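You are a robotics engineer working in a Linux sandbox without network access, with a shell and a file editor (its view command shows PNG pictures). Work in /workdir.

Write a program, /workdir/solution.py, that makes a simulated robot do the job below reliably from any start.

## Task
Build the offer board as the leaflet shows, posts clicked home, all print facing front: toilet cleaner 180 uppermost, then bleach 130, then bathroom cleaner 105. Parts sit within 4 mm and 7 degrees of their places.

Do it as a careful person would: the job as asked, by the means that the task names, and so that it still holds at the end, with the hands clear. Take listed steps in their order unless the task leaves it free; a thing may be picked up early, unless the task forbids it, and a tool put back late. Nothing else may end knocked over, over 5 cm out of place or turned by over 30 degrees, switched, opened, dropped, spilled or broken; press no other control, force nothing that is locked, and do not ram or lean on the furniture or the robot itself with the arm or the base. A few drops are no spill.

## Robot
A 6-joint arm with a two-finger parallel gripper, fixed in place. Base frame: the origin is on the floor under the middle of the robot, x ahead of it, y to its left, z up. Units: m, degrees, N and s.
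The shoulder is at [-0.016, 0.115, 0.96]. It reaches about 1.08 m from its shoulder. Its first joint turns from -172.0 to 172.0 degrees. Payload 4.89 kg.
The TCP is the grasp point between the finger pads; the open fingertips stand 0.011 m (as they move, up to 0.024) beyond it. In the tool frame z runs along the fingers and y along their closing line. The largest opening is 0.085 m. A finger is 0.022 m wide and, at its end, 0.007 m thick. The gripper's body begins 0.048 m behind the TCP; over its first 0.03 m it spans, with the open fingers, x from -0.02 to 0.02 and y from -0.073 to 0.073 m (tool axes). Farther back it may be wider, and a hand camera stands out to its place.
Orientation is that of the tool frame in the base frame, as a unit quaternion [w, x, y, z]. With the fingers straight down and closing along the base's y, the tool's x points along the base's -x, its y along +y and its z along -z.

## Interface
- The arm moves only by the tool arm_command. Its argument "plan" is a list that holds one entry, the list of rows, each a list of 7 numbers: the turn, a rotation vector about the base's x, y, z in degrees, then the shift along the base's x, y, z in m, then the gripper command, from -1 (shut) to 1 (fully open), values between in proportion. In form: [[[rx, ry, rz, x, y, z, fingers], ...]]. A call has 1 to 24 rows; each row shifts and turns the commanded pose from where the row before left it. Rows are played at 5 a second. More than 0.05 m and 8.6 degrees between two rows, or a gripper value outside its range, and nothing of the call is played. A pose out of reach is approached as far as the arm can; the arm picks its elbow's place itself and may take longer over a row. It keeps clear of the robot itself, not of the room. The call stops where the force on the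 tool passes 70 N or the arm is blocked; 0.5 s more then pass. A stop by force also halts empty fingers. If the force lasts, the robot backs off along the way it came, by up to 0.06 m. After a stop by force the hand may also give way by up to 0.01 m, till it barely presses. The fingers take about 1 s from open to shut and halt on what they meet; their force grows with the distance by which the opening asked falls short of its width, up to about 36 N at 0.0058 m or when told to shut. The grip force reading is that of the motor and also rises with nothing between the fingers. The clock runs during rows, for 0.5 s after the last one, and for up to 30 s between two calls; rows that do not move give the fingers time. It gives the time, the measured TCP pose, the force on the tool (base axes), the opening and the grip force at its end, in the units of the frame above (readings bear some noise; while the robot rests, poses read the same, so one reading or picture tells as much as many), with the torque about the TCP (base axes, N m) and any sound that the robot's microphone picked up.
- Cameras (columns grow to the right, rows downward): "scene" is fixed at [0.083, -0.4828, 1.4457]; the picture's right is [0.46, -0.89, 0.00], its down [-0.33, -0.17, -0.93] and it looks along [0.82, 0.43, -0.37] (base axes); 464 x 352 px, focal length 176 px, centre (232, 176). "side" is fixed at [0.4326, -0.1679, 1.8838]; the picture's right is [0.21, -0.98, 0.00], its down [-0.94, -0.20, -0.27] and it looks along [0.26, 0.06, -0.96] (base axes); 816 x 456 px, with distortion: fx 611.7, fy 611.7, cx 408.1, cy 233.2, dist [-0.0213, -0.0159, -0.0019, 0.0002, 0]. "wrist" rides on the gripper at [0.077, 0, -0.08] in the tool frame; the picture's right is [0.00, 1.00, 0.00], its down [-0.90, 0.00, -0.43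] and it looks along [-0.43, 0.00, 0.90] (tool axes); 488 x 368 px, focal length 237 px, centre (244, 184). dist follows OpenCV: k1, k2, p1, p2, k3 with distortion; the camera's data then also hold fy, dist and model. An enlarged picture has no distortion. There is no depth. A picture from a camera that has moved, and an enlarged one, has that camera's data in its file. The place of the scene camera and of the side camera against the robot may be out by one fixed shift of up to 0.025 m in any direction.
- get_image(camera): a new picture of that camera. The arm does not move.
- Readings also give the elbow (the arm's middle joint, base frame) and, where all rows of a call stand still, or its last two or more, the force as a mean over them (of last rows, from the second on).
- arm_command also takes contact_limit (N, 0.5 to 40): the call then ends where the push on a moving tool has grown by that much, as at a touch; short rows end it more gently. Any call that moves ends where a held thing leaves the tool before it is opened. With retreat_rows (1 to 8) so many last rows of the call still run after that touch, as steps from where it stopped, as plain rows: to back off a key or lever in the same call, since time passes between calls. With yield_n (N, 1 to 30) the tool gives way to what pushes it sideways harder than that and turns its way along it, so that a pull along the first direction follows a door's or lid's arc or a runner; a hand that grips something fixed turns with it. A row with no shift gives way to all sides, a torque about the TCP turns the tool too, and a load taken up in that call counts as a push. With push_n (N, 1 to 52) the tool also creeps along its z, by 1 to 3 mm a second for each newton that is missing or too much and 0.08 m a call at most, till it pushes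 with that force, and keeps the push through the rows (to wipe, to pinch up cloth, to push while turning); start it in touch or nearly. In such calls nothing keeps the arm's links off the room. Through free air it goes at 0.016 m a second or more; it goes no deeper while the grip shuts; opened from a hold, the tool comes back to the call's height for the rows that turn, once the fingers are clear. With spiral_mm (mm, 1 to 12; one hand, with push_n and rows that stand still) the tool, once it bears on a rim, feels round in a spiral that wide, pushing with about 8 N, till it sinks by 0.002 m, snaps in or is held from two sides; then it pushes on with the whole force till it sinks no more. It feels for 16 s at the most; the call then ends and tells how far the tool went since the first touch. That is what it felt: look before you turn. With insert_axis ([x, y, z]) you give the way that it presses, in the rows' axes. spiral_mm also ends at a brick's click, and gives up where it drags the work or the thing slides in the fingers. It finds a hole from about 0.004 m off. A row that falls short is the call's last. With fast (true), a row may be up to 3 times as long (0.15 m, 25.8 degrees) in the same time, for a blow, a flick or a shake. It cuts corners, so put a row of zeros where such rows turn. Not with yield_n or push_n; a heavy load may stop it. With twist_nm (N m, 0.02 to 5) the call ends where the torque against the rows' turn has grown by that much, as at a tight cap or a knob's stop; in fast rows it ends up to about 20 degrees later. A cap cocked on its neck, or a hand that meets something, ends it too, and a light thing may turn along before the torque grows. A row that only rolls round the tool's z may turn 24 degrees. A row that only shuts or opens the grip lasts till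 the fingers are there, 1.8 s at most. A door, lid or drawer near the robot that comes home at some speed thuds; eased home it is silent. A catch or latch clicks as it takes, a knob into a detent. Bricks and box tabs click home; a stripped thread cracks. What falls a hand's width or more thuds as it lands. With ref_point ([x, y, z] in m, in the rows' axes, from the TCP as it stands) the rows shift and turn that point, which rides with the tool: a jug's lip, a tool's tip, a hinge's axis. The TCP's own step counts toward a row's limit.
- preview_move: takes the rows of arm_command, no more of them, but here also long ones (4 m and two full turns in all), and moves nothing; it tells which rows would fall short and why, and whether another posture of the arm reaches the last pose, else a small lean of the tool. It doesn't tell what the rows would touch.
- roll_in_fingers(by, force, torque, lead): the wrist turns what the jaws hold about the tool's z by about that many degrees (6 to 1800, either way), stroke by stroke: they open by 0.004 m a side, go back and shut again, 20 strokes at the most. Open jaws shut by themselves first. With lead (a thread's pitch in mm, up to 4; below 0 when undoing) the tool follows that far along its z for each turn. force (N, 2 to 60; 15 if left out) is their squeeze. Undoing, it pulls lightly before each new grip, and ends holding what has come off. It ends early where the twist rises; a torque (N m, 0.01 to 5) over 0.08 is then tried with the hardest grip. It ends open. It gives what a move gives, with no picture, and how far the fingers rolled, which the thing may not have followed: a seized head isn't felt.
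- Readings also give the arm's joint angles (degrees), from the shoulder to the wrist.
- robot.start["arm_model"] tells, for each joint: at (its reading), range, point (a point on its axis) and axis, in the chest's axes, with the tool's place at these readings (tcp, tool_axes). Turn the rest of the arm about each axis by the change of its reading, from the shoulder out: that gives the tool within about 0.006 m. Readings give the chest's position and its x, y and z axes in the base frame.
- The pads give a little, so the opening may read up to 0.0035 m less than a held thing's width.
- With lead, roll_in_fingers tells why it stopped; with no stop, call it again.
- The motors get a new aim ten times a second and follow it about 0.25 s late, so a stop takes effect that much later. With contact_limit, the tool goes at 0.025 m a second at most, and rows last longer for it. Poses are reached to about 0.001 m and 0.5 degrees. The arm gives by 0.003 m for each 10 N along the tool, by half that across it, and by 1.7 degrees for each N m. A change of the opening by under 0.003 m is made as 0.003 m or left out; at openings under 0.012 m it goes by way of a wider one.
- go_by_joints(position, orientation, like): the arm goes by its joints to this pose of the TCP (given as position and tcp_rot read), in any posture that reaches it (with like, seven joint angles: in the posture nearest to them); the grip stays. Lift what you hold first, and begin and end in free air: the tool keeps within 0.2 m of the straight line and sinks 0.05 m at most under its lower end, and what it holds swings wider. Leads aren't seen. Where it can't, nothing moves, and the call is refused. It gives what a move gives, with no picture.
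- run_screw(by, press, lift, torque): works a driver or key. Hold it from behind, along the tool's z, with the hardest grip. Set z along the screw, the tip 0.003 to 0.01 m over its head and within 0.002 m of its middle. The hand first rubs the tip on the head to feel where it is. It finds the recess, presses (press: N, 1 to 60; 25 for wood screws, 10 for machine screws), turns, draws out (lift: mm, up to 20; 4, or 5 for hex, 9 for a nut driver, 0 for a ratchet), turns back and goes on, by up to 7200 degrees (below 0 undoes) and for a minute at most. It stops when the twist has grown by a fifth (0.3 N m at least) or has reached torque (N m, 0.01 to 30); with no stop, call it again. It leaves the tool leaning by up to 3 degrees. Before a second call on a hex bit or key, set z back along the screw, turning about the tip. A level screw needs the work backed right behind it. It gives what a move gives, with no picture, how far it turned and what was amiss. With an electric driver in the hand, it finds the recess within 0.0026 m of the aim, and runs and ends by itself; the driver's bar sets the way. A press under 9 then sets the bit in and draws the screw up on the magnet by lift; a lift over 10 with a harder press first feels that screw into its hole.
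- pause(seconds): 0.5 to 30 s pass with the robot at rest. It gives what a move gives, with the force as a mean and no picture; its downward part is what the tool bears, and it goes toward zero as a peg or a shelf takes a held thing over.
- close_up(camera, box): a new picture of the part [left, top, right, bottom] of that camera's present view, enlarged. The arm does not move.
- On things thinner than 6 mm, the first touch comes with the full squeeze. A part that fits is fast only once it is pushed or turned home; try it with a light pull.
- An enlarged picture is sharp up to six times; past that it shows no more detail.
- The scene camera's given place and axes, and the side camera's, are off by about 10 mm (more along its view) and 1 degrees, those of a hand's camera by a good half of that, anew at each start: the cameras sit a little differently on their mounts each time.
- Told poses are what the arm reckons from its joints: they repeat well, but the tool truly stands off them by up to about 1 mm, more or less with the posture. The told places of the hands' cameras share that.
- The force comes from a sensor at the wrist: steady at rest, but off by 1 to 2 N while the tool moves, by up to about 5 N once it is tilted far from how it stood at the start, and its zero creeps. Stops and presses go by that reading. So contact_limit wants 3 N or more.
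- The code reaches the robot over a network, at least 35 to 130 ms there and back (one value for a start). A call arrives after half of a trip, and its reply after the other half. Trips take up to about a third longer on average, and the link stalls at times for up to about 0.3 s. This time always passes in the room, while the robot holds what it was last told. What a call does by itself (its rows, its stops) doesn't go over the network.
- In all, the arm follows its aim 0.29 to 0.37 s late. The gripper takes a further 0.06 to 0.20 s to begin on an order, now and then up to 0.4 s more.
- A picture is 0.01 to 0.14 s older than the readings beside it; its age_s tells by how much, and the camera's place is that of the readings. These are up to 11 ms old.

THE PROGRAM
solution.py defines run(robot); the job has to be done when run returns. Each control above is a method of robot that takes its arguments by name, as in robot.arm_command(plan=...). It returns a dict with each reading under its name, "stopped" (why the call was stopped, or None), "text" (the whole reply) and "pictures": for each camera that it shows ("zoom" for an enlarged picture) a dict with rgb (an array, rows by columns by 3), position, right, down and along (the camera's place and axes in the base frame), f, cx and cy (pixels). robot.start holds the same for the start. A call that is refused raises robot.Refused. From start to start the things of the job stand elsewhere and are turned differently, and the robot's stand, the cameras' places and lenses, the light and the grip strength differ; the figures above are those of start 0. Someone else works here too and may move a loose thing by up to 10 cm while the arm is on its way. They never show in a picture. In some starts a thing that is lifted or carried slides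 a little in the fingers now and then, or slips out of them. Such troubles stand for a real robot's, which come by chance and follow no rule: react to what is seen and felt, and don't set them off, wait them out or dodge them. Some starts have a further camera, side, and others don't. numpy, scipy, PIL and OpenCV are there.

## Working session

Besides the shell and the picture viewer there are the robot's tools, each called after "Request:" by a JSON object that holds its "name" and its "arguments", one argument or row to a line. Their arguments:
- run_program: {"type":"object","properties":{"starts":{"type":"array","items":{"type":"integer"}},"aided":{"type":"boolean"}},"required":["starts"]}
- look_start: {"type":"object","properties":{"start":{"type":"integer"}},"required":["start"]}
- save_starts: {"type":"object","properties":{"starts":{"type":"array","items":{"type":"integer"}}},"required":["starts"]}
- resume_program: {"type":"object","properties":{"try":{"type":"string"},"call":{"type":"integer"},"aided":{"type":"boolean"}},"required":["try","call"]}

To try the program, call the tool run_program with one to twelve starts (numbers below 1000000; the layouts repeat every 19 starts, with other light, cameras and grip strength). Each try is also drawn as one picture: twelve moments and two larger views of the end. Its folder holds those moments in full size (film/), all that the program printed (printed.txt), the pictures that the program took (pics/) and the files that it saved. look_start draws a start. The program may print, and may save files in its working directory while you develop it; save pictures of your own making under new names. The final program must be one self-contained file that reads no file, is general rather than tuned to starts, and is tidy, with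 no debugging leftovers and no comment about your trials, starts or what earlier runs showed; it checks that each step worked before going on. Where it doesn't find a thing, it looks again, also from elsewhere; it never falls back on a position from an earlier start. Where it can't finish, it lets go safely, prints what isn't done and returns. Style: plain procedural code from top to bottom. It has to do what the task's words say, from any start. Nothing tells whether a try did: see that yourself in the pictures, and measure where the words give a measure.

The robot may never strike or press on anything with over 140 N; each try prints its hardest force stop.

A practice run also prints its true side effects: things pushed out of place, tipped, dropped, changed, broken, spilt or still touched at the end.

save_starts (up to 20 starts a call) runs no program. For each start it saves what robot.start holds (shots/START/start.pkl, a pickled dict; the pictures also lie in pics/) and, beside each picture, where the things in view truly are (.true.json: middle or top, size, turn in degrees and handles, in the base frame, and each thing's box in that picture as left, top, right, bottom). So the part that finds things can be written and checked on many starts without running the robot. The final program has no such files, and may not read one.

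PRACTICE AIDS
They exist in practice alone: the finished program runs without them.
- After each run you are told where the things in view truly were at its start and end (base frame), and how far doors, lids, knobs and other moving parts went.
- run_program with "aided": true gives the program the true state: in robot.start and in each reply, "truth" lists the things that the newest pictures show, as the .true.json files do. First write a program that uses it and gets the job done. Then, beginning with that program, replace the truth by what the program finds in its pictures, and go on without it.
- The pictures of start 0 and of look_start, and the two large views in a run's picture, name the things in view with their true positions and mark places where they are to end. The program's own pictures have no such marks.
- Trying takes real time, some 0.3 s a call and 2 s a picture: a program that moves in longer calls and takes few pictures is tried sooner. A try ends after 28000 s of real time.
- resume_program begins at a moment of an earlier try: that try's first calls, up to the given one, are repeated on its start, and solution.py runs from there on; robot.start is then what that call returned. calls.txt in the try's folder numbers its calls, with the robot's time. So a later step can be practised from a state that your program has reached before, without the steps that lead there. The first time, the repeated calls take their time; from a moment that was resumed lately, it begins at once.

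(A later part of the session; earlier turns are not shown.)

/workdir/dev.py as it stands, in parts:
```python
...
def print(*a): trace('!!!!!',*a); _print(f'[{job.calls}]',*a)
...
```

Request:
{"name": "run_program", "arguments": {
  "starts": [0,58,59,60,61,62,63,64,65,66,67,68],
  "aided": true
}}

```text
start 0: the program ran to its end; ended at 1409 s after 641 calls; force stops 0; side effects: none; picture: runs/028_start0/film.png
truly, at the start (base frame, m): orange offer panel middle [0.672, 0.183, 0.774], turned -90.0 degrees; figure one tile middle [0.645, -0.345, 0.771], turned -90.0 degrees; figure zero tile middle [0.693, -0.403, 0.771], turned -90.0 degrees; figure five tile middle [0.597, -0.461, 0.771], turned -90.0 degrees; blue offer panel middle [0.75, 0.183, 0.774], turned -90.0 degrees; figure one tile middle [0.597, -0.287, 0.771], turned -90.0 degrees; figure three tile middle [0.645, -0.461, 0.771], turned -90.0 degrees; figure zero tile middle [0.693, -0.345, 0.771], turned -90.0 degrees; teal offer panel middle [0.596, 0.237, 0.774], turned -106.0 degrees; figure one tile middle [0.693, -0.461, 0.771], turned -90.0 degrees; figure eight tile middle [0.597, -0.403, 0.771], turned -90.0 degrees; figure zero tile middle [0.645, -0.287, 0.771], turned -90.0 degrees; yellow header panel middle [0.842, 0.183, 0.777], turned -90.0 degrees; post cap middle [0.85, 0.029, 0.757], turned -41.0 degrees; post cap middle [0.733, -0.365, 0.757], turned -144.0 degrees; red star middle [0.612, -0.102, 0.788], turned -90.0 degrees
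truly, at the end (base frame, m): orange offer panel middle [0.75, -0.103, 0.796], turned -90.0 degrees; figure one tile middle [0.743, -0.105, 0.844], turned -90.0 degrees; figure zero tile middle [0.741, -0.173, 0.894], turned -90.0 degrees; figure five tile middle [0.743, -0.173, 0.794], turned -90.0 degrees; blue offer panel middle [0.749, -0.103, 0.846], turned -90.0 degrees; figure one tile middle [0.744, -0.105, 0.794], turned -90.0 degrees; figure three tile middle [0.743, -0.139, 0.844], turned -90.0 degrees; figure zero tile middle [0.741, -0.174, 0.844], turned -90.0 degrees; teal offer panel middle [0.749, -0.103, 0.896], turned -90.0 degrees; figure one tile middle [0.743, -0.105, 0.894], turned -90.0 degrees; figure eight tile middle [0.741, -0.139, 0.894], turned -90.0 degrees; figure zero tile middle [0.743, -0.139, 0.794], turned -90.0 degrees; yellow header panel middle [0.762, -0.103, 0.948], turned -90.0 degrees; post cap middle [0.762, -0.213, 0.97], turned -89.0 degrees; post cap middle [0.762, 0.009, 0.97], turned -90.0 degrees; red star middle [0.76, -0.103, 1.0], turned -90.0 degrees
[640] The offer board is built.
{'arm_command': 1591.7, 'all': 1985, 'close_up': 93.9, 'get_image': 0.4}

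start 58: the program ran to its end; ended at 1251 s after 573 calls; force stops 0; side effects: none; picture: runs/028_start58/film.png
truly, at the start (base frame, m): orange offer panel middle [0.637, 0.271, 0.774], turned 87.0 degrees; figure one tile middle [0.595, -0.295, 0.771], turned -90.0 degrees; figure zero tile middle [0.643, -0.353, 0.771], turned -90.0 degrees; figure five tile middle [0.547, -0.411, 0.771], turned -90.0 degrees; blue offer panel middle [0.725, 0.209, 0.774], turned -85.0 degrees; figure one tile middle [0.547, -0.237, 0.771], turned -90.0 degrees; figure three tile middle [0.595, -0.411, 0.771], turned -90.0 degrees; figure zero tile middle [0.643, -0.295, 0.771], turned -90.0 degrees; teal offer panel middle [0.551, 0.298, 0.774], turned 75.0 degrees; figure one tile middle [0.643, -0.411, 0.771], turned -90.0 degrees; figure eight tile middle [0.547, -0.353, 0.771], turned -90.0 degrees; figure zero tile middle [0.595, -0.237, 0.771], turned -90.0 degrees; yellow header panel middle [0.792, 0.233, 0.777], turned -90.0 degrees; post cap middle [0.519, 0.007, 0.757], turned 175.0 degrees; post cap middle [0.82, -0.205, 0.757], turned 104.0 degrees; red star middle [0.562, -0.052, 0.788], turned -90.0 degrees
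truly, at the end (base frame, m): orange offer panel middle [0.7, -0.052, 0.796], turned -90.0 degrees; figure one tile middle [0.693, -0.053, 0.844], turned -90.0 degrees; figure zero tile middle [0.693, -0.121, 0.894], turned -90.0 degrees; figure five tile middle [0.692, -0.122, 0.794], turned -90.0 degrees; blue offer panel middle [0.699, -0.051, 0.846], turned -90.0 degrees; figure one tile middle [0.691, -0.054, 0.794], turned -90.0 degrees; figure three tile middle [0.691, -0.088, 0.844], turned -90.0 degrees; figure zero tile middle [0.693, -0.121, 0.844], turned -90.0 degrees; teal offer panel middle [0.699, -0.051, 0.896], turned -90.0 degrees; figure one tile middle [0.691, -0.053, 0.894], turned -90.0 degrees; figure eight tile middle [0.691, -0.087, 0.894], turned -90.0 degrees; figure zero tile middle [0.691, -0.088, 0.794], turned -90.0 degrees; yellow header panel middle [0.712, -0.052, 0.948], turned -90.0 degrees; post cap middle [0.712, 0.059, 0.97], turned 90.0 degrees; post cap middle [0.712, -0.163, 0.97], turned 90.0 degrees; red star middle [0.71, -0.052, 1.0], turned -90.0 degrees
[572] The offer board is built.
{'arm_command': 1496.5, 'all': 1869, 'close_up': 80.0, 'get_image': 0.4}

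start 59: the program ran to its end; ended at 1228 s after 561 calls; force stops 0; side effects: none; picture: runs/028_start59/film.png
truly, at the start (base frame, m): orange offer panel middle [0.622, 0.183, 0.774], turned -90.0 degrees; figure one tile middle [0.595, -0.345, 0.771], turned -90.0 degrees; figure zero tile middle [0.643, -0.403, 0.771], turned -90.0 degrees; figure five tile middle [0.547, -0.461, 0.771], turned -90.0 degrees; blue offer panel middle [0.688, 0.212, 0.774], turned 94.0 degrees; figure one tile middle [0.547, -0.287, 0.771], turned -90.0 degrees; figure three tile middle [0.595, -0.461, 0.771], turned -90.0 degrees; figure zero tile middle [0.643, -0.345, 0.771], turned -90.0 degrees; teal offer panel middle [0.544, 0.183, 0.774], turned -90.0 degrees; figure one tile middle [0.643, -0.461, 0.771], turned -90.0 degrees; figure eight tile middle [0.547, -0.403, 0.771], turned -90.0 degrees; figure zero tile middle [0.595, -0.287, 0.771], turned -90.0 degrees; yellow header panel middle [0.792, 0.183, 0.777], turned -90.0 degrees; post cap middle [0.794, 0.029, 0.757], turned 55.0 degrees; post cap middle [0.8, -0.218, 0.757], turned -138.0 degrees; red star middle [0.562, -0.102, 0.788], turned -90.0 degrees
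truly, at the end (base frame, m): orange offer panel middle [0.699, -0.101, 0.796], turned -90.0 degrees; figure one tile middle [0.691, -0.104, 0.844], turned -90.0 degrees; figure zero tile middle [0.693, -0.17, 0.894], turned -90.0 degrees; figure five tile middle [0.691, -0.171, 0.794], turned -90.0 degrees; blue offer panel middle [0.699, -0.102, 0.846], turned -90.0 degrees; figure one tile middle [0.692, -0.103, 0.794], turned -90.0 degrees; figure three tile middle [0.692, -0.138, 0.844], turned -90.0 degrees; figure zero tile middle [0.693, -0.172, 0.844], turned -90.0 degrees; teal offer panel middle [0.699, -0.101, 0.896], turned -90.0 degrees; figure one tile middle [0.693, -0.103, 0.894], turned -90.0 degrees; figure eight tile middle [0.693, -0.137, 0.894], turned -90.0 degrees; figure zero tile middle [0.692, -0.137, 0.794], turned -90.0 degrees; yellow header panel middle [0.711, -0.102, 0.948], turned -90.0 degrees; post cap middle [0.712, -0.213, 0.97], turned -90.0 degrees; post cap middle [0.712, 0.009, 0.97], turned -90.0 degrees; red star middle [0.711, -0.102, 1.0], turned -90.0 degrees
[560] The offer board is built.
{'arm_command': 1399.9, 'all': 1774, 'close_up': 83.0, 'get_image': 0.4}

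start 60: the program ran to its end; ended at 1067 s after 461 calls; force stops 0; side effects: none; picture: runs/028_start60/film.png
truly, at the start (base frame, m): orange offer panel middle [0.528, 0.329, 0.774], turned 77.0 degrees; figure one tile middle [0.495, -0.245, 0.771], turned -90.0 degrees; figure zero tile middle [0.543, -0.303, 0.771], turned -90.0 degrees; figure five tile middle [0.447, -0.361, 0.771], turned -90.0 degrees; blue offer panel middle [0.611, 0.312, 0.774], turned -84.0 degrees; figure one tile middle [0.447, -0.187, 0.771], turned -90.0 degrees; figure three tile middle [0.495, -0.361, 0.771], turned -90.0 degrees; figure zero tile middle [0.543, -0.245, 0.771], turned -90.0 degrees; teal offer panel middle [0.444, 0.283, 0.774], turned -90.0 degrees; figure one tile middle [0.543, -0.361, 0.771], turned -90.0 degrees; figure eight tile middle [0.447, -0.303, 0.771], turned -90.0 degrees; figure zero tile middle [0.495, -0.187, 0.771], turned -90.0 degrees; yellow header panel middle [0.692, 0.283, 0.777], turned -90.0 degrees; post cap middle [0.403, 0.042, 0.754], turned 141.0 degrees; post cap middle [0.691, -0.113, 0.757], turned 53.0 degrees; red star middle [0.462, -0.002, 0.788], turned -90.0 degrees
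truly, at the end (base frame, m): orange offer panel middle [0.599, -0.002, 0.796], turned -90.0 degrees; figure one tile middle [0.589, -0.004, 0.844], turned -90.0 degrees; figure zero tile middle [0.589, -0.071, 0.894], turned -90.0 degrees; figure five tile middle [0.59, -0.072, 0.794], turned -90.0 degrees; blue offer panel middle [0.599, -0.002, 0.846], turned -90.0 degrees; figure one tile middle [0.59, -0.004, 0.794], turned -90.0 degrees; figure three tile middle [0.589, -0.038, 0.844], turned -90.0 degrees; figure zero tile middle [0.589, -0.072, 0.844], turned -90.0 degrees; teal offer panel middle [0.599, -0.002, 0.896], turned -90.0 degrees; figure one tile middle [0.589, -0.004, 0.894], turned -90.0 degrees; figure eight tile middle [0.589, -0.038, 0.894], turned -90.0 degrees; figure zero tile middle [0.59, -0.038, 0.794], turned -90.0 degrees; yellow header panel middle [0.612, -0.002, 0.948], turned -90.0 degrees; post cap middle [0.612, -0.113, 0.97], turned 90.0 degrees; post cap middle [0.612, 0.109, 0.97], turned -90.0 degrees; red star middle [0.61, -0.002, 1.0], turned -90.0 degrees
[460] Stopped: there is no free way for the arm
[460] The offer board is built.
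{'arm_command': 1241.5, 'all': 1588, 'close_up': 62.6, 'get_image': 2.6}

start 61: the program ran to its end; ended at 1440 s after 714 calls; force stops 0; side effects: none; picture: runs/028_start61/film.png
truly, at the start (base frame, m): orange offer panel middle [0.722, 0.283, 0.774], turned -90.0 degrees; figure one tile middle [0.695, -0.245, 0.771], turned -90.0 degrees; figure zero tile middle [0.743, -0.303, 0.771], turned -90.0 degrees; figure five tile middle [0.647, -0.361, 0.771], turned -90.0 degrees; blue offer panel middle [0.797, 0.363, 0.774], turned 96.0 degrees; figure one tile middle [0.647, -0.187, 0.771], turned -90.0 degrees; figure three tile middle [0.695, -0.361, 0.771], turned -90.0 degrees; figure zero tile middle [0.743, -0.245, 0.771], turned -90.0 degrees; teal offer panel middle [0.644, 0.283, 0.774], turned -90.0 degrees; figure one tile middle [0.743, -0.361, 0.771], turned -90.0 degrees; figure eight tile middle [0.647, -0.303, 0.771], turned -90.0 degrees; figure zero tile middle [0.695, -0.187, 0.771], turned -90.0 degrees; yellow header panel middle [0.892, 0.283, 0.777], turned -90.0 degrees; post cap middle [0.944, 0.139, 0.753], turned 83.0 degrees; post cap middle [0.925, -0.069, 0.757], turned -124.0 degrees; red star middle [0.662, -0.002, 0.788], turned -90.0 degrees
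truly, at the end (base frame, m): orange offer panel middle [0.8, -0.003, 0.796], turned -90.0 degrees; figure one tile middle [0.791, -0.004, 0.844], turned -90.0 degrees; figure zero tile middle [0.791, -0.071, 0.894], turned -90.0 degrees; figure five tile middle [0.791, -0.073, 0.794], turned -90.0 degrees; blue offer panel middle [0.799, -0.002, 0.846], turned -90.0 degrees; figure one tile middle [0.793, -0.004, 0.794], turned -90.0 degrees; figure three tile middle [0.791, -0.038, 0.844], turned -90.0 degrees; figure zero tile middle [0.793, -0.072, 0.844], turned -90.0 degrees; teal offer panel middle [0.799, -0.001, 0.896], turned -90.0 degrees; figure one tile middle [0.793, -0.003, 0.894], turned -90.0 degrees; figure eight tile middle [0.791, -0.037, 0.894], turned -90.0 degrees; figure zero tile middle [0.794, -0.038, 0.794], turned -90.0 degrees; yellow header panel middle [0.812, -0.003, 0.948], turned -90.0 degrees; post cap middle [0.812, -0.113, 0.97], turned -90.0 degrees; post cap middle [0.812, 0.109, 0.97], turned -90.0 degrees; red star middle [0.811, -0.003, 1.0], turned -90.0 degrees
[713] The offer board is built.
{'arm_command': 1679.2, 'all': 2083, 'close_up': 95.7, 'get_image': 0.4}

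start 62: the program ran to its end; ended at 1157 s after 531 calls; force stops 0; side effects: none; picture: runs/028_start62/film.png
truly, at the start (base frame, m): orange offer panel middle [0.672, 0.183, 0.774], turned -90.0 degrees; figure one tile middle [0.645, -0.345, 0.771], turned -90.0 degrees; figure zero tile middle [0.693, -0.403, 0.771], turned -90.0 degrees; figure five tile middle [0.597, -0.461, 0.771], turned -90.0 degrees; blue offer panel middle [0.75, 0.183, 0.774], turned -90.0 degrees; figure one tile middle [0.597, -0.287, 0.771], turned -90.0 degrees; figure three tile middle [0.645, -0.461, 0.771], turned -90.0 degrees; figure zero tile middle [0.693, -0.345, 0.771], turned -90.0 degrees; teal offer panel middle [0.583, 0.146, 0.774], turned 82.0 degrees; figure one tile middle [0.693, -0.461, 0.771], turned -90.0 degrees; figure eight tile middle [0.597, -0.403, 0.771], turned -90.0 degrees; figure zero tile middle [0.645, -0.287, 0.771], turned -90.0 degrees; yellow header panel middle [0.842, 0.183, 0.777], turned -90.0 degrees; post cap middle [0.578, -0.009, 0.757], turned 58.0 degrees; post cap middle [0.669, -0.2, 0.757], turned -115.0 degrees; red star middle [0.612, -0.102, 0.788], turned -90.0 degrees
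truly, at the end (base frame, m): orange offer panel middle [0.749, -0.103, 0.796], turned -90.0 degrees; figure one tile middle [0.74, -0.104, 0.844], turned -90.0 degrees; figure zero tile middle [0.742, -0.172, 0.894], turned -90.0 degrees; figure five tile middle [0.744, -0.173, 0.794], turned -90.0 degrees; blue offer panel middle [0.749, -0.102, 0.846], turned -90.0 degrees; figure one tile middle [0.744, -0.105, 0.794], turned -90.0 degrees; figure three tile middle [0.74, -0.138, 0.844], turned -90.0 degrees; figure zero tile middle [0.741, -0.172, 0.844], turned -90.0 degrees; teal offer panel middle [0.749, -0.103, 0.896], turned -90.0 degrees; figure one tile middle [0.742, -0.105, 0.894], turned -90.0 degrees; figure eight tile middle [0.742, -0.139, 0.894], turned -90.0 degrees; figure zero tile middle [0.744, -0.139, 0.794], turned -90.0 degrees; yellow header panel middle [0.762, -0.102, 0.948], turned -90.0 degrees; post cap middle [0.762, -0.213, 0.97], turned -90.0 degrees; post cap middle [0.762, 0.009, 0.97], turned -90.0 degrees; red star middle [0.761, -0.102, 1.0], turned -90.0 degrees
[118] bathroom cleaner panel: it is no longer where it was
[530] The offer board is built.
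{'arm_command': 1368.1, 'all': 1725, 'close_up': 77.2, 'get_image': 0.5}

start 63: the program ran to its end; ended at 1471 s after 682 calls; force stops 0; side effects: none; picture: runs/028_start63/film.png
truly, at the start (base frame, m): orange offer panel middle [0.622, 0.283, 0.774], turned -90.0 degrees; figure one tile middle [0.595, -0.245, 0.771], turned -90.0 degrees; figure zero tile middle [0.643, -0.303, 0.771], turned -90.0 degrees; figure five tile middle [0.547, -0.361, 0.771], turned -90.0 degrees; blue offer panel middle [0.7, 0.283, 0.774], turned -90.0 degrees; figure one tile middle [0.547, -0.187, 0.771], turned -90.0 degrees; figure three tile middle [0.595, -0.361, 0.771], turned -90.0 degrees; figure zero tile middle [0.643, -0.245, 0.771], turned -90.0 degrees; teal offer panel middle [0.525, 0.331, 0.774], turned 85.0 degrees; figure one tile middle [0.643, -0.361, 0.771], turned -90.0 degrees; figure eight tile middle [0.547, -0.303, 0.771], turned -90.0 degrees; figure zero tile middle [0.595, -0.187, 0.771], turned -90.0 degrees; yellow header panel middle [0.792, 0.283, 0.777], turned -90.0 degrees; post cap middle [0.792, 0.09, 0.757], turned 159.0 degrees; post cap middle [0.601, -0.128, 0.757], turned 148.0 degrees; red star middle [0.562, -0.002, 0.788], turned -90.0 degrees
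truly, at the end (base frame, m): orange offer panel middle [0.7, -0.001, 0.796], turned -90.0 degrees; figure one tile middle [0.693, -0.003, 0.844], turned -90.0 degrees; figure zero tile middle [0.694, -0.073, 0.894], turned -90.0 degrees; figure five tile middle [0.694, -0.071, 0.794], turned -90.0 degrees; blue offer panel middle [0.7, -0.001, 0.846], turned -90.0 degrees; figure one tile middle [0.694, -0.003, 0.794], turned -90.0 degrees; figure three tile middle [0.694, -0.037, 0.844], turned -90.0 degrees; figure zero tile middle [0.694, -0.071, 0.844], turned -90.0 degrees; teal offer panel middle [0.7, -0.002, 0.896], turned -90.0 degrees; figure one tile middle [0.693, -0.004, 0.894], turned -90.0 degrees; figure eight tile middle [0.693, -0.039, 0.894], turned -90.0 degrees; figure zero tile middle [0.693, -0.037, 0.794], turned -90.0 degrees; yellow header panel middle [0.712, -0.001, 0.948], turned -90.0 degrees; post cap middle [0.713, -0.113, 0.97], turned -90.0 degrees; post cap middle [0.713, 0.109, 0.97], turned 90.0 degrees; red star middle [0.711, -0.001, 1.0], turned -91.0 degrees
[517] cap of the right post: it is no longer where it was
[681] The offer board is built.
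{'arm_command': 1700.0, 'all': 2099, 'close_up': 92.3, 'get_image': 0.4}

start 64: the program ran to its end; ended at 1334 s after 560 calls; force stops 0; side effects: none; picture: runs/028_start64/film.png
truly, at the start (base frame, m): orange offer panel middle [0.522, 0.333, 0.774], turned -90.0 degrees; figure one tile middle [0.495, -0.195, 0.771], turned -90.0 degrees; figure zero tile middle [0.543, -0.253, 0.771], turned -90.0 degrees; figure five tile middle [0.447, -0.311, 0.771], turned -90.0 degrees; blue offer panel middle [0.625, 0.35, 0.774], turned -108.0 degrees; figure one tile middle [0.447, -0.137, 0.771], turned -90.0 degrees; figure three tile middle [0.495, -0.311, 0.771], turned -90.0 degrees; figure zero tile middle [0.543, -0.195, 0.771], turned -90.0 degrees; teal offer panel middle [0.434, 0.368, 0.774], turned 81.0 degrees; figure one tile middle [0.543, -0.311, 0.771], turned -90.0 degrees; figure eight tile middle [0.447, -0.253, 0.771], turned -90.0 degrees; figure zero tile middle [0.495, -0.137, 0.771], turned -90.0 degrees; yellow header panel middle [0.692, 0.333, 0.777], turned -90.0 degrees; post cap middle [0.423, 0.208, 0.757], turned 117.0 degrees; post cap middle [0.392, -0.075, 0.752], turned -88.0 degrees; red star middle [0.462, 0.048, 0.788], turned -90.0 degrees
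truly, at the end (base frame, m): orange offer panel middle [0.599, 0.047, 0.796], turned -90.0 degrees; figure one tile middle [0.589, 0.047, 0.844], turned -90.0 degrees; figure zero tile middle [0.589, -0.021, 0.894], turned -90.0 degrees; figure five tile middle [0.59, -0.023, 0.794], turned -90.0 degrees; blue offer panel middle [0.599, 0.049, 0.846], turned -90.0 degrees; figure one tile middle [0.59, 0.045, 0.794], turned -90.0 degrees; figure three tile middle [0.589, 0.013, 0.844], turned -90.0 degrees; figure zero tile middle [0.589, -0.021, 0.844], turned -90.0 degrees; teal offer panel middle [0.599, 0.049, 0.896], turned -90.0 degrees; figure one tile middle [0.589, 0.046, 0.894], turned -90.0 degrees; figure eight tile middle [0.589, 0.013, 0.894], turned -90.0 degrees; figure zero tile middle [0.59, 0.011, 0.794], turned -90.0 degrees; yellow header panel middle [0.612, 0.048, 0.948], turned -90.0 degrees; post cap middle [0.612, 0.159, 0.97], turned 90.0 degrees; post cap middle [0.392, -0.075, 0.752], turned -88.0 degrees; red star middle [0.462, 0.048, 0.788], turned -90.0 degrees
[95] cap of the right post: it is nowhere to be seen
[539] cap of the right post: it is nowhere to be seen
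[559] Stopped: there is no free way for the arm
[559] Not done: cap of the right post, star
{'arm_command': 1348.7, 'all': 1808, 'close_up': 89.6, 'get_image': 3.4}

start 65: the program ran to its end; ended at 1059 s after 473 calls; force stops 0; side effects: none; picture: runs/028_start65/film.png
truly, at the start (base frame, m): orange offer panel middle [0.501, 0.149, 0.774], turned 95.0 degrees; figure one tile middle [0.495, -0.345, 0.771], turned -90.0 degrees; figure zero tile middle [0.543, -0.403, 0.771], turned -90.0 degrees; figure five tile middle [0.447, -0.461, 0.771], turned -90.0 degrees; blue offer panel middle [0.607, 0.156, 0.774], turned 114.0 degrees; figure one tile middle [0.447, -0.287, 0.771], turned -90.0 degrees; figure three tile middle [0.495, -0.461, 0.771], turned -90.0 degrees; figure zero tile middle [0.543, -0.345, 0.771], turned -90.0 degrees; teal offer panel middle [0.431, 0.14, 0.774], turned -89.0 degrees; figure one tile middle [0.543, -0.461, 0.771], turned -90.0 degrees; figure eight tile middle [0.447, -0.403, 0.771], turned -90.0 degrees; figure zero tile middle [0.495, -0.287, 0.771], turned -90.0 degrees; yellow header panel middle [0.692, 0.183, 0.777], turned -90.0 degrees; post cap middle [0.423, -0.03, 0.757], turned 75.0 degrees; post cap middle [0.505, -0.231, 0.757], turned -41.0 degrees; red star middle [0.462, -0.102, 0.788], turned -90.0 degrees
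truly, at the end (base frame, m): orange offer panel middle [0.6, -0.102, 0.796], turned -90.0 degrees; figure one tile middle [0.589, -0.104, 0.844], turned -90.0 degrees; figure zero tile middle [0.589, -0.173, 0.893], turned -90.0 degrees; figure five tile middle [0.59, -0.172, 0.794], turned -90.0 degrees; blue offer panel middle [0.599, -0.102, 0.846], turned -90.0 degrees; figure one tile middle [0.59, -0.104, 0.794], turned -90.0 degrees; figure three tile middle [0.589, -0.138, 0.844], turned -90.0 degrees; figure zero tile middle [0.589, -0.173, 0.844], turned -90.0 degrees; teal offer panel middle [0.599, -0.103, 0.896], turned -90.0 degrees; figure one tile middle [0.589, -0.105, 0.893], turned -90.0 degrees; figure eight tile middle [0.589, -0.139, 0.893], turned -90.0 degrees; figure zero tile middle [0.59, -0.138, 0.794], turned -90.0 degrees; yellow header panel middle [0.612, -0.103, 0.948], turned -90.0 degrees; post cap middle [0.612, -0.213, 0.97], turned -90.0 degrees; post cap middle [0.612, 0.009, 0.97], turned -90.0 degrees; red star middle [0.61, -0.103, 1.0], turned -90.0 degrees
[472] Stopped: there is no free way for the arm
[472] The offer board is built.
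{'arm_command': 1273.3, 'all': 1628, 'close_up': 66.2, 'get_image': 2.8}

start 66: the program ran to its end; ended at 1560 s after 674 calls; force stops 0; side effects: none; picture: runs/028_start66/film.png
truly, at the start (base frame, m): orange offer panel middle [0.667, 0.155, 0.774], turned 95.0 degrees; figure one tile middle [0.645, -0.395, 0.771], turned -90.0 degrees; figure zero tile middle [0.693, -0.453, 0.771], turned -90.0 degrees; figure five tile middle [0.597, -0.511, 0.771], turned -90.0 degrees; blue offer panel middle [0.761, 0.191, 0.774], turned 97.0 degrees; figure one tile middle [0.597, -0.337, 0.771], turned -90.0 degrees; figure three tile middle [0.645, -0.511, 0.771], turned -90.0 degrees; figure zero tile middle [0.693, -0.395, 0.771], turned -90.0 degrees; teal offer panel middle [0.551, 0.095, 0.772], turned -78.0 degrees; figure one tile middle [0.693, -0.511, 0.771], turned -90.0 degrees; figure eight tile middle [0.597, -0.453, 0.771], turned -90.0 degrees; figure zero tile middle [0.645, -0.337, 0.771], turned -90.0 degrees; yellow header panel middle [0.842, 0.133, 0.777], turned -90.0 degrees; post cap middle [0.867, -0.119, 0.757], turned -119.0 degrees; post cap middle [0.657, -0.251, 0.757], turned 178.0 degrees; red star middle [0.612, -0.152, 0.788], turned -90.0 degrees
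truly, at the end (base frame, m): orange offer panel middle [0.749, -0.151, 0.796], turned -90.0 degrees; figure one tile middle [0.743, -0.153, 0.844], turned -90.0 degrees; figure zero tile middle [0.741, -0.221, 0.894], turned -90.0 degrees; figure five tile middle [0.742, -0.221, 0.794], turned -90.0 degrees; blue offer panel middle [0.749, -0.152, 0.846], turned -90.0 degrees; figure one tile middle [0.743, -0.152, 0.794], turned -90.0 degrees; figure three tile middle [0.743, -0.187, 0.844], turned -90.0 degrees; figure zero tile middle [0.743, -0.222, 0.844], turned -90.0 degrees; teal offer panel middle [0.749, -0.151, 0.896], turned -90.0 degrees; figure one tile middle [0.743, -0.153, 0.894], turned -90.0 degrees; figure eight tile middle [0.741, -0.187, 0.894], turned -90.0 degrees; figure zero tile middle [0.741, -0.187, 0.794], turned -90.0 degrees; yellow header panel middle [0.762, -0.152, 0.948], turned -90.0 degrees; post cap middle [0.762, -0.262, 0.97], turned 90.0 degrees; post cap middle [0.762, -0.04, 0.97], turned 90.0 degrees; red star middle [0.762, -0.151, 1.0], turned 90.0 degrees
[384] figure 0 for the toilet cleaner: it slipped out of the fingers
[410] figure 0 for the toilet cleaner: it does not show in the fingers as expected
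[413] figure 0 for the toilet cleaner: it does not show in the fingers as expected
[673] The offer board is built.
{'arm_command': 1748.5, 'all': 2157, 'close_up': 97.1, 'get_image': 0.4}

start 67: the program ran to its end; ended at 1510 s after 732 calls; force stops 0; side effects: none; picture: runs/028_start67/film.png
truly, at the start (base frame, m): orange offer panel middle [0.583, 0.35, 0.774], turned -73.0 degrees; figure one tile middle [0.545, -0.195, 0.771], turned -90.0 degrees; figure zero tile middle [0.593, -0.253, 0.771], turned -90.0 degrees; figure five tile middle [0.497, -0.311, 0.771], turned -90.0 degrees; blue offer panel middle [0.657, 0.36, 0.774], turned 91.0 degrees; figure one tile middle [0.497, -0.137, 0.771], turned -90.0 degrees; figure three tile middle [0.545, -0.311, 0.771], turned -90.0 degrees; figure zero tile middle [0.593, -0.195, 0.771], turned -90.0 degrees; teal offer panel middle [0.494, 0.333, 0.774], turned -90.0 degrees; figure one tile middle [0.593, -0.311, 0.771], turned -90.0 degrees; figure eight tile middle [0.497, -0.253, 0.771], turned -90.0 degrees; figure zero tile middle [0.545, -0.137, 0.771], turned -90.0 degrees; yellow header panel middle [0.742, 0.333, 0.777], turned -90.0 degrees; post cap middle [0.496, 0.179, 0.757], turned -77.0 degrees; post cap middle [0.496, -0.08, 0.757], turned 88.0 degrees; red star middle [0.512, 0.048, 0.788], turned -90.0 degrees
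truly, at the end (base frame, m): orange offer panel middle [0.649, 0.049, 0.796], turned -90.0 degrees; figure one tile middle [0.641, 0.046, 0.844], turned -90.0 degrees; figure zero tile middle [0.64, -0.021, 0.894], turned -90.0 degrees; figure five tile middle [0.643, -0.021, 0.794], turned -90.0 degrees; blue offer panel middle [0.649, 0.047, 0.846], turned -90.0 degrees; figure one tile middle [0.643, 0.047, 0.794], turned -90.0 degrees; figure three tile middle [0.643, 0.011, 0.844], turned -90.0 degrees; figure zero tile middle [0.64, -0.023, 0.844], turned -90.0 degrees; teal offer panel middle [0.649, 0.049, 0.896], turned -90.0 degrees; figure one tile middle [0.643, 0.047, 0.894], turned -90.0 degrees; figure eight tile middle [0.64, 0.013, 0.894], turned -90.0 degrees; figure zero tile middle [0.642, 0.013, 0.794], turned -90.0 degrees; yellow header panel middle [0.662, 0.048, 0.948], turned -90.0 degrees; post cap middle [0.662, -0.063, 0.97], turned -90.0 degrees; post cap middle [0.662, 0.159, 0.97], turned 90.0 degrees; red star middle [0.661, 0.048, 1.0], turned -90.0 degrees
[325] toilet cleaner panel: the fingers did not close on it as expected
[399] figure 0 for the toilet cleaner: it slipped out of the fingers
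[731] The offer board is built.
{'arm_command': 1694.7, 'all': 2102, 'close_up': 100.2, 'get_image': 0.4}

start 68: the program ran to its end; ended at 1547 s after 676 calls; force stops 0; side effects: none; picture: runs/028_start68/film.png
truly, at the start (base frame, m): orange offer panel middle [0.556, 0.361, 0.774], turned -83.0 degrees; figure one tile middle [0.545, -0.245, 0.771], turned -90.0 degrees; figure zero tile middle [0.593, -0.303, 0.771], turned -90.0 degrees; figure five tile middle [0.497, -0.361, 0.771], turned -90.0 degrees; blue offer panel middle [0.65, 0.283, 0.774], turned -90.0 degrees; figure one tile middle [0.497, -0.187, 0.771], turned -90.0 degrees; figure three tile middle [0.545, -0.361, 0.771], turned -90.0 degrees; figure zero tile middle [0.593, -0.245, 0.771], turned -90.0 degrees; teal offer panel middle [0.426, 0.23, 0.755], turned 90.0 degrees; figure one tile middle [0.593, -0.361, 0.771], turned -90.0 degrees; figure eight tile middle [0.497, -0.303, 0.771], turned -90.0 degrees; figure zero tile middle [0.545, -0.187, 0.771], turned -90.0 degrees; yellow header panel middle [0.742, 0.283, 0.777], turned -90.0 degrees; post cap middle [0.557, 0.052, 0.757], turned -114.0 degrees; post cap middle [0.762, -0.098, 0.757], turned -159.0 degrees; red star middle [0.512, -0.002, 0.788], turned -90.0 degrees
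truly, at the end (base frame, m): orange offer panel middle [0.65, -0.002, 0.796], turned -90.0 degrees; figure one tile middle [0.643, -0.003, 0.844], turned -90.0 degrees; figure zero tile middle [0.64, -0.071, 0.894], turned -90.0 degrees; figure five tile middle [0.642, -0.072, 0.794], turned -90.0 degrees; blue offer panel middle [0.649, -0.002, 0.846], turned -90.0 degrees; figure one tile middle [0.642, -0.003, 0.794], turned -90.0 degrees; figure three tile middle [0.641, -0.037, 0.844], turned -90.0 degrees; figure zero tile middle [0.643, -0.072, 0.844], turned -90.0 degrees; teal offer panel middle [0.649, -0.001, 0.896], turned -90.0 degrees; figure one tile middle [0.642, -0.004, 0.894], turned -90.0 degrees; figure eight tile middle [0.64, -0.037, 0.894], turned -90.0 degrees; figure zero tile middle [0.642, -0.038, 0.794], turned -90.0 degrees; yellow header panel middle [0.662, -0.001, 0.948], turned -90.0 degrees; post cap middle [0.662, 0.109, 0.97], turned -90.0 degrees; post cap middle [0.662, -0.113, 0.97], turned -89.0 degrees; red star middle [0.661, -0.001, 1.0], turned -89.0 degrees
[117] bathroom cleaner panel: it slipped out of the fingers
[235] bleach panel: it slipped out of the fingers
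[395] figure 1 for the toilet cleaner: it slipped out of the fingers
[518] cap of the right post: it slipped out of the fingers
[675] The offer board is built.
{'arm_command': 1661.1, 'all': 2092, 'close_up': 92.3, 'get_image': 0.4}
```

```bash
cd /workdir && for s in 0 58 59 60 61 62 63 64 65 66 67 68; do echo "== $s"; grep -E " end " runs/028_start$s/log.txt | sed -E 's/.*end (.*) \[.*tilt ([0-9]+)\/(.*)/\2\/\3/' | tr '\n' ' '; echo; done; grep " end " runs/028_start0/log.txt | cut -c1-170
```

```text
== 0
[641] end left post [  0.3 110.6 -14.8][-0.   0.   0.1] sure [641] end right post [   0.5 -111.2  -14.7][0.  0.  0.1] sure 0/0 7/7 4/4 4/4 0/1 4/4 3/3 3/3 1/1 6/6 3/3 4/4 0/2 0/0 0/0 0/2 
== 58
[573] end left post [  0.4 111.1 -14.6][-0.  0.  0.] sure [573] end right post [   0.4 -111.4  -14.5][-0.   0.   0.1] sure 0/0 3/3 4/3 0/0 1/1 3/4 3/3 6/6 0/1 4/4 3/3 5/5 0/1 0/0 0/0 0/2 
== 59
[561] end left post [ -0.4 111.1 -14.5][-0.   0.  -0.1] sure [561] end right post [  -0.3 -111.2  -14.4][-0.  0. -0.] sure 0/0 4/4 4/4 0/0 0/1 1/1 1/1 4/4 1/1 6/6 6/6 6/6 0/0 0/0 0/0 0/0 
== 60
[461] end left post [  0.1 110.7 -14.5][-0.  0. -0.] sure [461] end right post [  -0.6 -111.1  -14.5][-0.  -0.   0.1] sure 0/0 7/7 7/7 7/7 0/1 8/8 8/8 8/8 0/1 8/8 8/8 8/8 0/1 0/0 0/0 0/1 
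== 61
[714] end left post [  0.3 110.7 -14.8][-0.   0.  -0.1] sure [714] end right post [  -0.1 -110.7  -14.6][-0.  -0.   0.1] sure 0/0 3/3 7/7 3/3 0/1 3/3 3/3 4/4 0/1 3/4 3/3 4/3 0/1 0/0 0/0 0/1 
== 62
[531] end left post [  0.  110.8 -14.8][0.  0.  0.1] sure [531] end right post [   0.1 -110.9  -14.8][0.  0.  0.1] sure 0/0 7/7 7/7 7/7 0/1 3/4 4/4 1/1 0/1 3/3 3/3 4/4 0/1 0/0 0/0 0/1 
== 63
[682] end left post [ -0.1 111.7 -14.6][-0.  -0.1  0. ] sure [682] end right post [   0.1 -111.3  -14.6][ 0.  -0.   0.2] sure 0/0 7/7 4/4 7/7 0/1 3/4 6/6 4/4 0/1 4/4 3/3 5/5 0/1 0/0 0/0 0/2 
== 64
[560] end left post [  0.4 110.8 -14.7][-0.   0.  -0.2] sure [560] end right post [  -0.4 -110.9  -14.8][-0.   0.  -0.1] sure 0/0 7/7 7/7 7/7 0/1 8/8 8/8 8/8 0/1 8/8 8/8 8/8 0/1 0/0 2/0 
== 65
[473] end left post [  0.1 110.3 -14.7][-0.  0. -0.] sure [473] end right post [  -0.  -111.4  -14.7][-0.   0.   0.1] sure 0/0 7/7 8/7 8/7 0/1 9/8 9/8 9/8 0/1 9/9 9/9 9/9 0/2 0/0 0/0 0/2 
== 66
[674] end left post [  0.  110.4 -14.7][ 0.   0.  -0.1] sure [674] end right post [   0.2 -110.9  -14.8][-0.   0.1 -0.1] sure 0/0 3/3 3/3 0/0 0/1 4/4 3/3 4/4 1/1 6/6 4/4 3/3 0/1 0/0 0/0 0/1 
== 67
[732] end left post [  0.1 110.7 -14.5][0. 0. 0.] sure [732] end right post [   0.  -111.   -14.6][ 0.   0.1 -0. ] sure 0/0 7/7 0/0 7/7 0/1 3/3 4/3 4/4 0/1 5/5 3/3 3/3 0/1 0/0 0/0 0/1 
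== 68
[676] end left post [ -0.1 111.1 -14.6][0.1 0.  0. ] sure [676] end right post [   0.  -111.9  -14.5][0. 0. 0.] sure 0/0 0/0 0/0 0/0 0/1 3/3 2/3 4/3 0/1 3/3 3/3 4/4 0/1 0/0 0/0 0/1 
[641] end left post [  0.3 110.6 -14.8][-0.   0.   0.1] sure
[641] end right post [   0.5 -111.2  -14.7][0.  0.  0.1] sure
[641] end bathroom cleaner panel [ 1.1 -2.2  0.4][-0.1 -0.   0.1] sure err[ 0. -2. -1.] tilt 0/0
[641] end figure 1 for the bathroom cleaner [-20.6  -3.1   3.6][-0.   6.9  0.3] sure err[-0. -0. -1.] tilt 7/7
[641] end figure 0 for the bathroom cleaner [-20.1 -37.4   3.5][0.  3.7 0.2] sure err[ 0. -1. -1.] tilt 4/4
[641] end figure 5 for the bathroom cleaner [-20.  -71.3   3.5][0.  3.8 0.1] sure err[ 0. -1. -1.] tilt 4/4
[641] end bleach panel [ 0.3 -1.  50.4][-0.  -0.1  0. ] sure err[ 0. -0. -1.] tilt 0/1
[641] end figure 1 for the bleach [-20.4  -2.8  53.6][0.1 4.  0.2] sure err[ 0. -0. -1.] tilt 4/4
[641] end figure 3 for the bleach [-20.3 -37.4  53.5][0.2 3.2 0.1] sure err[-0. -1. -1.] tilt 3/3
[641] end figure 0 for the bleach [-19.9 -71.4  53.5][ 0.1 -2.9  0.2] sure err[ 0.  0. -1.] tilt 3/3
[641] end toilet cleaner panel [  0.4  -1.9 100. ][ 0.  -0.5  0.1] sure err[ 0. -1. -1.] tilt 1/1
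[641] end figure 1 for the toilet cleaner [-20.5  -3.5 103.4][0.1 5.9 0.2] sure err[ 1. -1. -1.] tilt 6/6
[641] end figure 8 for the toilet cleaner [-19.9 -37.4 103.3][ 0.1 -3.4  0.1] sure err[ 0. -1. -1.] tilt 3/3
[641] end figure 0 for the toilet cleaner [-19.7 -71.  103.3][ 0.1 -3.9  0.2] sure err[ 0. -0. -1.] tilt 4/4
[641] end header [ -0.4  -0.9 150.3][ 0.  -0.   0.2] sure err[-0. -0. -1.] tilt 0/2
[641] end cap of the left post [  0.4 110.7 190.7][-0.   0.   0.1] sure err[ 1. -1. -1.] tilt 0/0
[641] end cap of the right post [   0.7 -111.3  190.8][0.  0.  0.1] sure err[ 1. -1. -1.] tilt 0/0
[641] end star [ -0.4  -0.9 191.3][ 0.  -0.   0.2] sure err[ 2. -0. -2.] tilt 0/2
```

```bash
cd /workdir && for s in 0 61 62 63 67; do echo "== $s"; grep -E "\] (figure|tipped)" runs/028_start$s/log.txt | python -c "
import sys,re
cur=None;out=[]
for l in sys.stdin:
    m=re.match(r'\[(\d+)\] figure ([\d.]+) figure (\d) for the (\w+).*?\]\[ *([-\d.]+) +([-\d.]+) +([-\d.]+) *\]',l)
    if m:
        if cur!=m[1]: out.append('\n['+m[1]+']'); cur=m[1]
        out.append(m[4][:2]+m[3]+':'+m[6])
    else:
        m=re.match(r'\[(\d+)\] tipped figure (\d) for the (\w+) \w* ?([\d.]+) (.*)',l)
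        if m:
            if cur!='t': out.append('\n   tip'); cur='t'
            out.append(m[3][:2]+m[2]+'>'+m[4])
print(' '.join(out))
"; done
```

```text
== 0

[224] ba1:6.8 ba0:-7.4 ba5:-7.4 
[241] ba1:6.9 ba0:-7.4 ba5:-7.4 
[258] ba1:7. ba0:-7.6 ba5:-7.5 
[276] ba1:-2.6 ba0:-7.4 ba5:-7.6 
[364] bl1:-7.2 bl3:-7.4 bl0:-7.5 
[461] to1:-8.1 to8:-8.3 to0:-8.3 
[555] ba1:-7.2 ba0:-7.4 ba5:-7.3 bl1:-8.2 bl3:-8.4 bl0:-8.4 to1:-8.6 to8:-8.5 to0:-8.6 
   tip ba1>2.5 ba0>2.5 ba5>2.5 bl1>.5 bl3>.5 bl0>.5 to1>2.5 to8>2.5 to0>2.5 
[611] ba1:7. ba0:3.8 ba5:3.8 bl1:-4.4 bl3:3.2 bl0:-2.7 to1:-8.6 to8:-3.4 to0:-3.8 
   tip bl1>.5 to1>3.5 
[639] ba1:6.9 ba0:3.7 ba5:3.8 bl1:4. bl3:3.2 bl0:-2.9 to1:5.9 to8:-3.4 to0:-3.9
== 61

[222] ba1:-7.4 ba0:-7.5 ba5:-7.3 
[315] bl1:-7.5 bl3:-7.5 bl0:-7.3 
[407] to1:-8.3 to8:-8.4 to0:-8.2 
[536] ba1:-7.3 ba0:-7.5 ba5:-7.6 bl1:-8.3 bl3:-8.4 bl0:-8.4 to1:-8.7 to8:-8.7 to0:-8.7 
   tip ba1>2.5 ba0>2.5 ba5>2.5 bl1>.5 bl3>.5 bl0>.5 to1>2.5 to8>2.5 to0>2.5 
[592] ba1:3.4 ba0:6.9 ba5:-7.3 bl1:-4.8 bl3:-8.6 bl0:-8.5 to1:-8.8 to8:-3.7 to0:-3.7 
   tip ba5>3.5 bl1>.5 bl3>.5 bl0>.5 to1>3.5 
[632] ba1:3.3 ba0:7. ba5:-7.2 bl1:-3. bl3:-8.3 bl0:-4.9 to1:3.4 to8:-3.4 to0:-3.3 
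   tip ba5>4.5 bl3>.5 bl0>.5 
[664] ba1:3.4 ba0:7. ba5:-3.2 bl1:-2.8 bl3:-3.2 bl0:-8.1 to1:3.6 to8:-3.4 to0:-3.5 
   tip bl0>.5 
[688] ba1:3.2 ba0:7. ba5:-3.2 bl1:-2.8 bl3:-3. bl0:-8.5 to1:3.8 to8:-3.7 to0:-3.8 
   tip bl0>.5 
[712] ba1:3.3 ba0:7. ba5:-3.4 bl1:-2.9 bl3:-3. bl0:4.4 to1:3.4 to8:-3.3 to0:-3.5
== 62

[215] ba1:-7.4 ba0:-7.4 ba5:-7.3 
[303] bl1:-7.4 bl3:-7.5 bl0:-7.7 
[390] to1:-7.5 to8:-7.6 to0:-7.8 
[485] ba1:7.1 ba0:7.1 ba5:7.1 bl1:-8. bl3:-8. bl0:-7.8 to1:-8.1 to8:-8.1 to0:-7.9 
   tip bl1>.5 bl3>.5 bl0>.5 to1>2.5 to8>2.5 to0>2.5 
[529] ba1:7.1 ba0:7.1 ba5:7. bl1:-3.4 bl3:-3.8 bl0:-0.8 to1:3.1 to8:3.4 to0:4.1
== 63

[251] ba1:-7.9 ba0:-7.8 ba5:-7.8 
[347] bl1:-9. bl3:-8.9 bl0:-8.8 
[442] to1:-8.9 to8:-8.9 to0:-8.9 
[591] ba1:-7.6 ba0:-7.6 ba5:-7.5 bl1:-8.9 bl3:-9. bl0:-9.1 to1:-8.9 to8:-9. to0:-8.9 
   tip ba1>2.5 ba0>2.5 ba5>2.5 bl1>.5 bl3>.5 bl0>.5 to1>2.5 to8>2.5 to0>2.5 
[648] ba1:6.5 ba0:3.7 ba5:6.6 bl1:3.2 bl3:5.6 bl0:-8.6 to1:-9. to8:-9. to0:4.6 
   tip bl0>.5 to1>3.5 to8>3.5 
[680] ba1:6.7 ba0:3.8 ba5:6.6 bl1:3.3 bl3:5.6 bl0:3.9 to1:3.9 to8:3.1 to0:4.5
== 67

[205] ba1:-7.2 ba0:-7.3 ba5:-7.3 
[313] bl1:-8.5 bl3:-8.5 bl0:-8.5 
[439] to1:-8.2 to8:-8.2 to0:-8.1 
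[545] ba1:-7.2 ba0:-7.2 ba5:-7.2 bl1:-7.9 bl3:-7.8 bl0:-7.6 to1:-8.3 to8:-8.2 to0:-8.1 
   tip ba1>2.5 ba0>2.5 ba5>2.5 bl1>.5 bl3>.5 bl0>.5 to1>2.5 to8>2.5 to0>2.5 
[602] ba1:-7.1 ba0:-0.1 ba5:-7.2 bl1:-2.5 bl3:-4.5 bl0:-3.9 to1:-5.6 to8:-3.2 to0:-2.8 
   tip ba1>3.5 ba5>3.5 bl3>.5 to1>3.5 
[638] ba1:-7. ba0:-0. ba5:-7.2 bl1:-2.6 bl3:-8. bl0:-4.1 to1:-8.3 to8:-3.3 to0:-2.7 
   tip ba1>4.5 ba5>4.5 bl3>.5 bl0>.5 to1>4.5 
[678] ba1:-7.2 ba0:-0.1 ba5:-7.3 bl1:-2.6 bl3:3.7 bl0:-3.5 to1:5.1 to8:-3.2 to0:-2.8 
   tip ba1>5.5 ba5>5.5 
[706] ba1:7.1 ba0:0.1 ba5:-7.1 bl1:-2.7 bl3:3.6 bl0:-3.6 to1:5.3 to8:-3.4 to0:-2.9 
   tip ba5>6.5 
[730] ba1:7. ba0:-0. ba5:7.1 bl1:-2.7 bl3:3.6 bl0:-3.6 to1:5.2 to8:-3.3 to0:-3.
```

```bash
cd /workdir && grep -nE "star" runs/028_start66/log.txt | cut -c1-200; sed -n '/===== star/,/figure 0.*toilet/p' runs/028_start66/log.txt | cut -c1-200 | head -60
```

```text
7:[33] find star [0.65/0.98/48]
8:[33] seen star [-150.3    0.3  -19.5][ 0.   0.1 -0.1] sure err[-0.  1. -0.] tilt 0/0
275:[392] find star [0.61/0.94/70]
276:[392] seen star [-150.1    0.1  -20. ][  0.1  -0.4 180. ] err[ 0.  1. -1.] tilt 0/0
362:[525] ===== star [-150.1    0.1  -20. ][  0.1  -0.4 180. ] err[ 0.  1. -1.] tilt 0/0
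363:[534] find star [0.61/0.96/95, 0.61/0.96/95, 0.15/0.28/-3, 0.14/0.26/-3, 0.61/0.96/95, 0.61/0.97/96, 0.61/0.96/95, 0.24/0.65/6, 0.25/0.60/6]
364:[534] inspected star [-150.5   -0.1  -19.7][  -0.7   -0.1 -180. ] sure err[-0.  1. -0.] tilt 0/0
365:[534] move star [-150.5   -0.1  -19.7][  -0.7   -0.1 -180. ] sure err[-0.  1. -0.] tilt 0/0 0.00131 [-0.  -0.  70.9][-127.3 -127.3   -0. ] to final
375:[550] ===== star [  0.1  -0.6 191.7][-0.2 -1.3  0. ] sure err[ 0. -0. -1.] tilt 1/1
436:[674] end star [ -0.   -0.3 191.2][-0.  -0.  -0.1] sure err[ 0. -0. -2.] tilt 0/1
[525] ===== star [-150.1    0.1  -20. ][  0.1  -0.4 180. ] err[ 0.  1. -1.] tilt 0/0
[534] find star [0.61/0.96/95, 0.61/0.96/95, 0.15/0.28/-3, 0.14/0.26/-3, 0.61/0.96/95, 0.61/0.97/96, 0.61/0.96/95, 0.24/0.65/6, 0.25/0.60/6]
[534] inspected star [-150.5   -0.1  -19.7][  -0.7   -0.1 -180. ] sure err[-0.  1. -0.] tilt 0/0
[534] move star [-150.5   -0.1  -19.7][  -0.7   -0.1 -180. ] sure err[-0.  1. -0.] tilt 0/0 0.00131 [-0.  -0.  70.9][-127.3 -127.3   -0. ] to final
[536] before grip 0.842 0.993 53.9 [ 0.3 -0.6 -0.9][-0.1 -0.1  0.2] other 53.8 [ 0.3 -0.6 -0.9][-0.1 -0.1  0.2]
[538] gripped 0.004 [1.6 0.8 1.3] [ 0.4 -0.5 -0.9][-0.2 -0.   0. ]
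[543] in hand 0.626 20.5 [-0.4  0.1  0.2][ 0.3  0.2 -0.3]  0.627 20.6 [-0.4  0.1  0.2][ 0.3  0.2 -0.3]
[543] parent 0.801 12.9 [ 0.4 -0.2  0.1][-0.  0.  0.]
[544] settle [ 0.5 -0.  -0.7] [-0.  -0.3  0.2]
[545] down [-0.1  0.   0.3][ 0.   0.3 -0.2] [-0.2  0.6  0.9]
[546] press 0 [-0.3  0.7  4.2]
[547] seated [0.  0.  0.4][ 0.   0.3 -0.2]
[550] left 0.652 0.764 [ 0.1 -0.3  0.5][-0.2 -1.3  0.1]
[550] ===== star [  0.1  -0.6 191.7][-0.2 -1.3  0. ] sure err[ 0. -0. -1.] tilt 1/1
[571] figure 0.697 figure 1 for the bathroom cleaner [-20.1  -1.2   3.7][-0.2 -7.3 -0.1] sure err[-1.  0.  0.] tilt 7/7
[571] figure 0.749 figure 0 for the bathroom cleaner [-20.1 -35.3   3.6][-0.2 -7.2 -0.2] sure err[-1.  1. -0.] tilt 7/7
[571] figure 0.714 figure 5 for the bathroom cleaner [-20.2 -69.5   3.6][-0.2 -7.1 -0.2] sure err[-0.  1. -0.] tilt 7/7
[571] figure 0.756 figure 1 for the bleach [-19.8  -2.   53.1][-0.1 -8.2 -0.1] sure err[-1.  0. -1.] tilt 8/9
[571] figure 0.762 figure 3 for the bleach [-19.8 -35.9  53.1][-0.1 -8.3 -0.1] sure err[-1.  0. -1.] tilt 8/9
[571] figure 0.714 figure 0 for the bleach [-19.8 -70.4  53.1][-0.  -8.3 -0.2] sure err[-0.  1. -1.] tilt 8/9
[571] figure 0.783 figure 1 for the toilet cleaner [-19.7  -1.6 103. ][-0.  -8.7 -0.1] sure err[ 0.  1. -1.] tilt 9/9
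```

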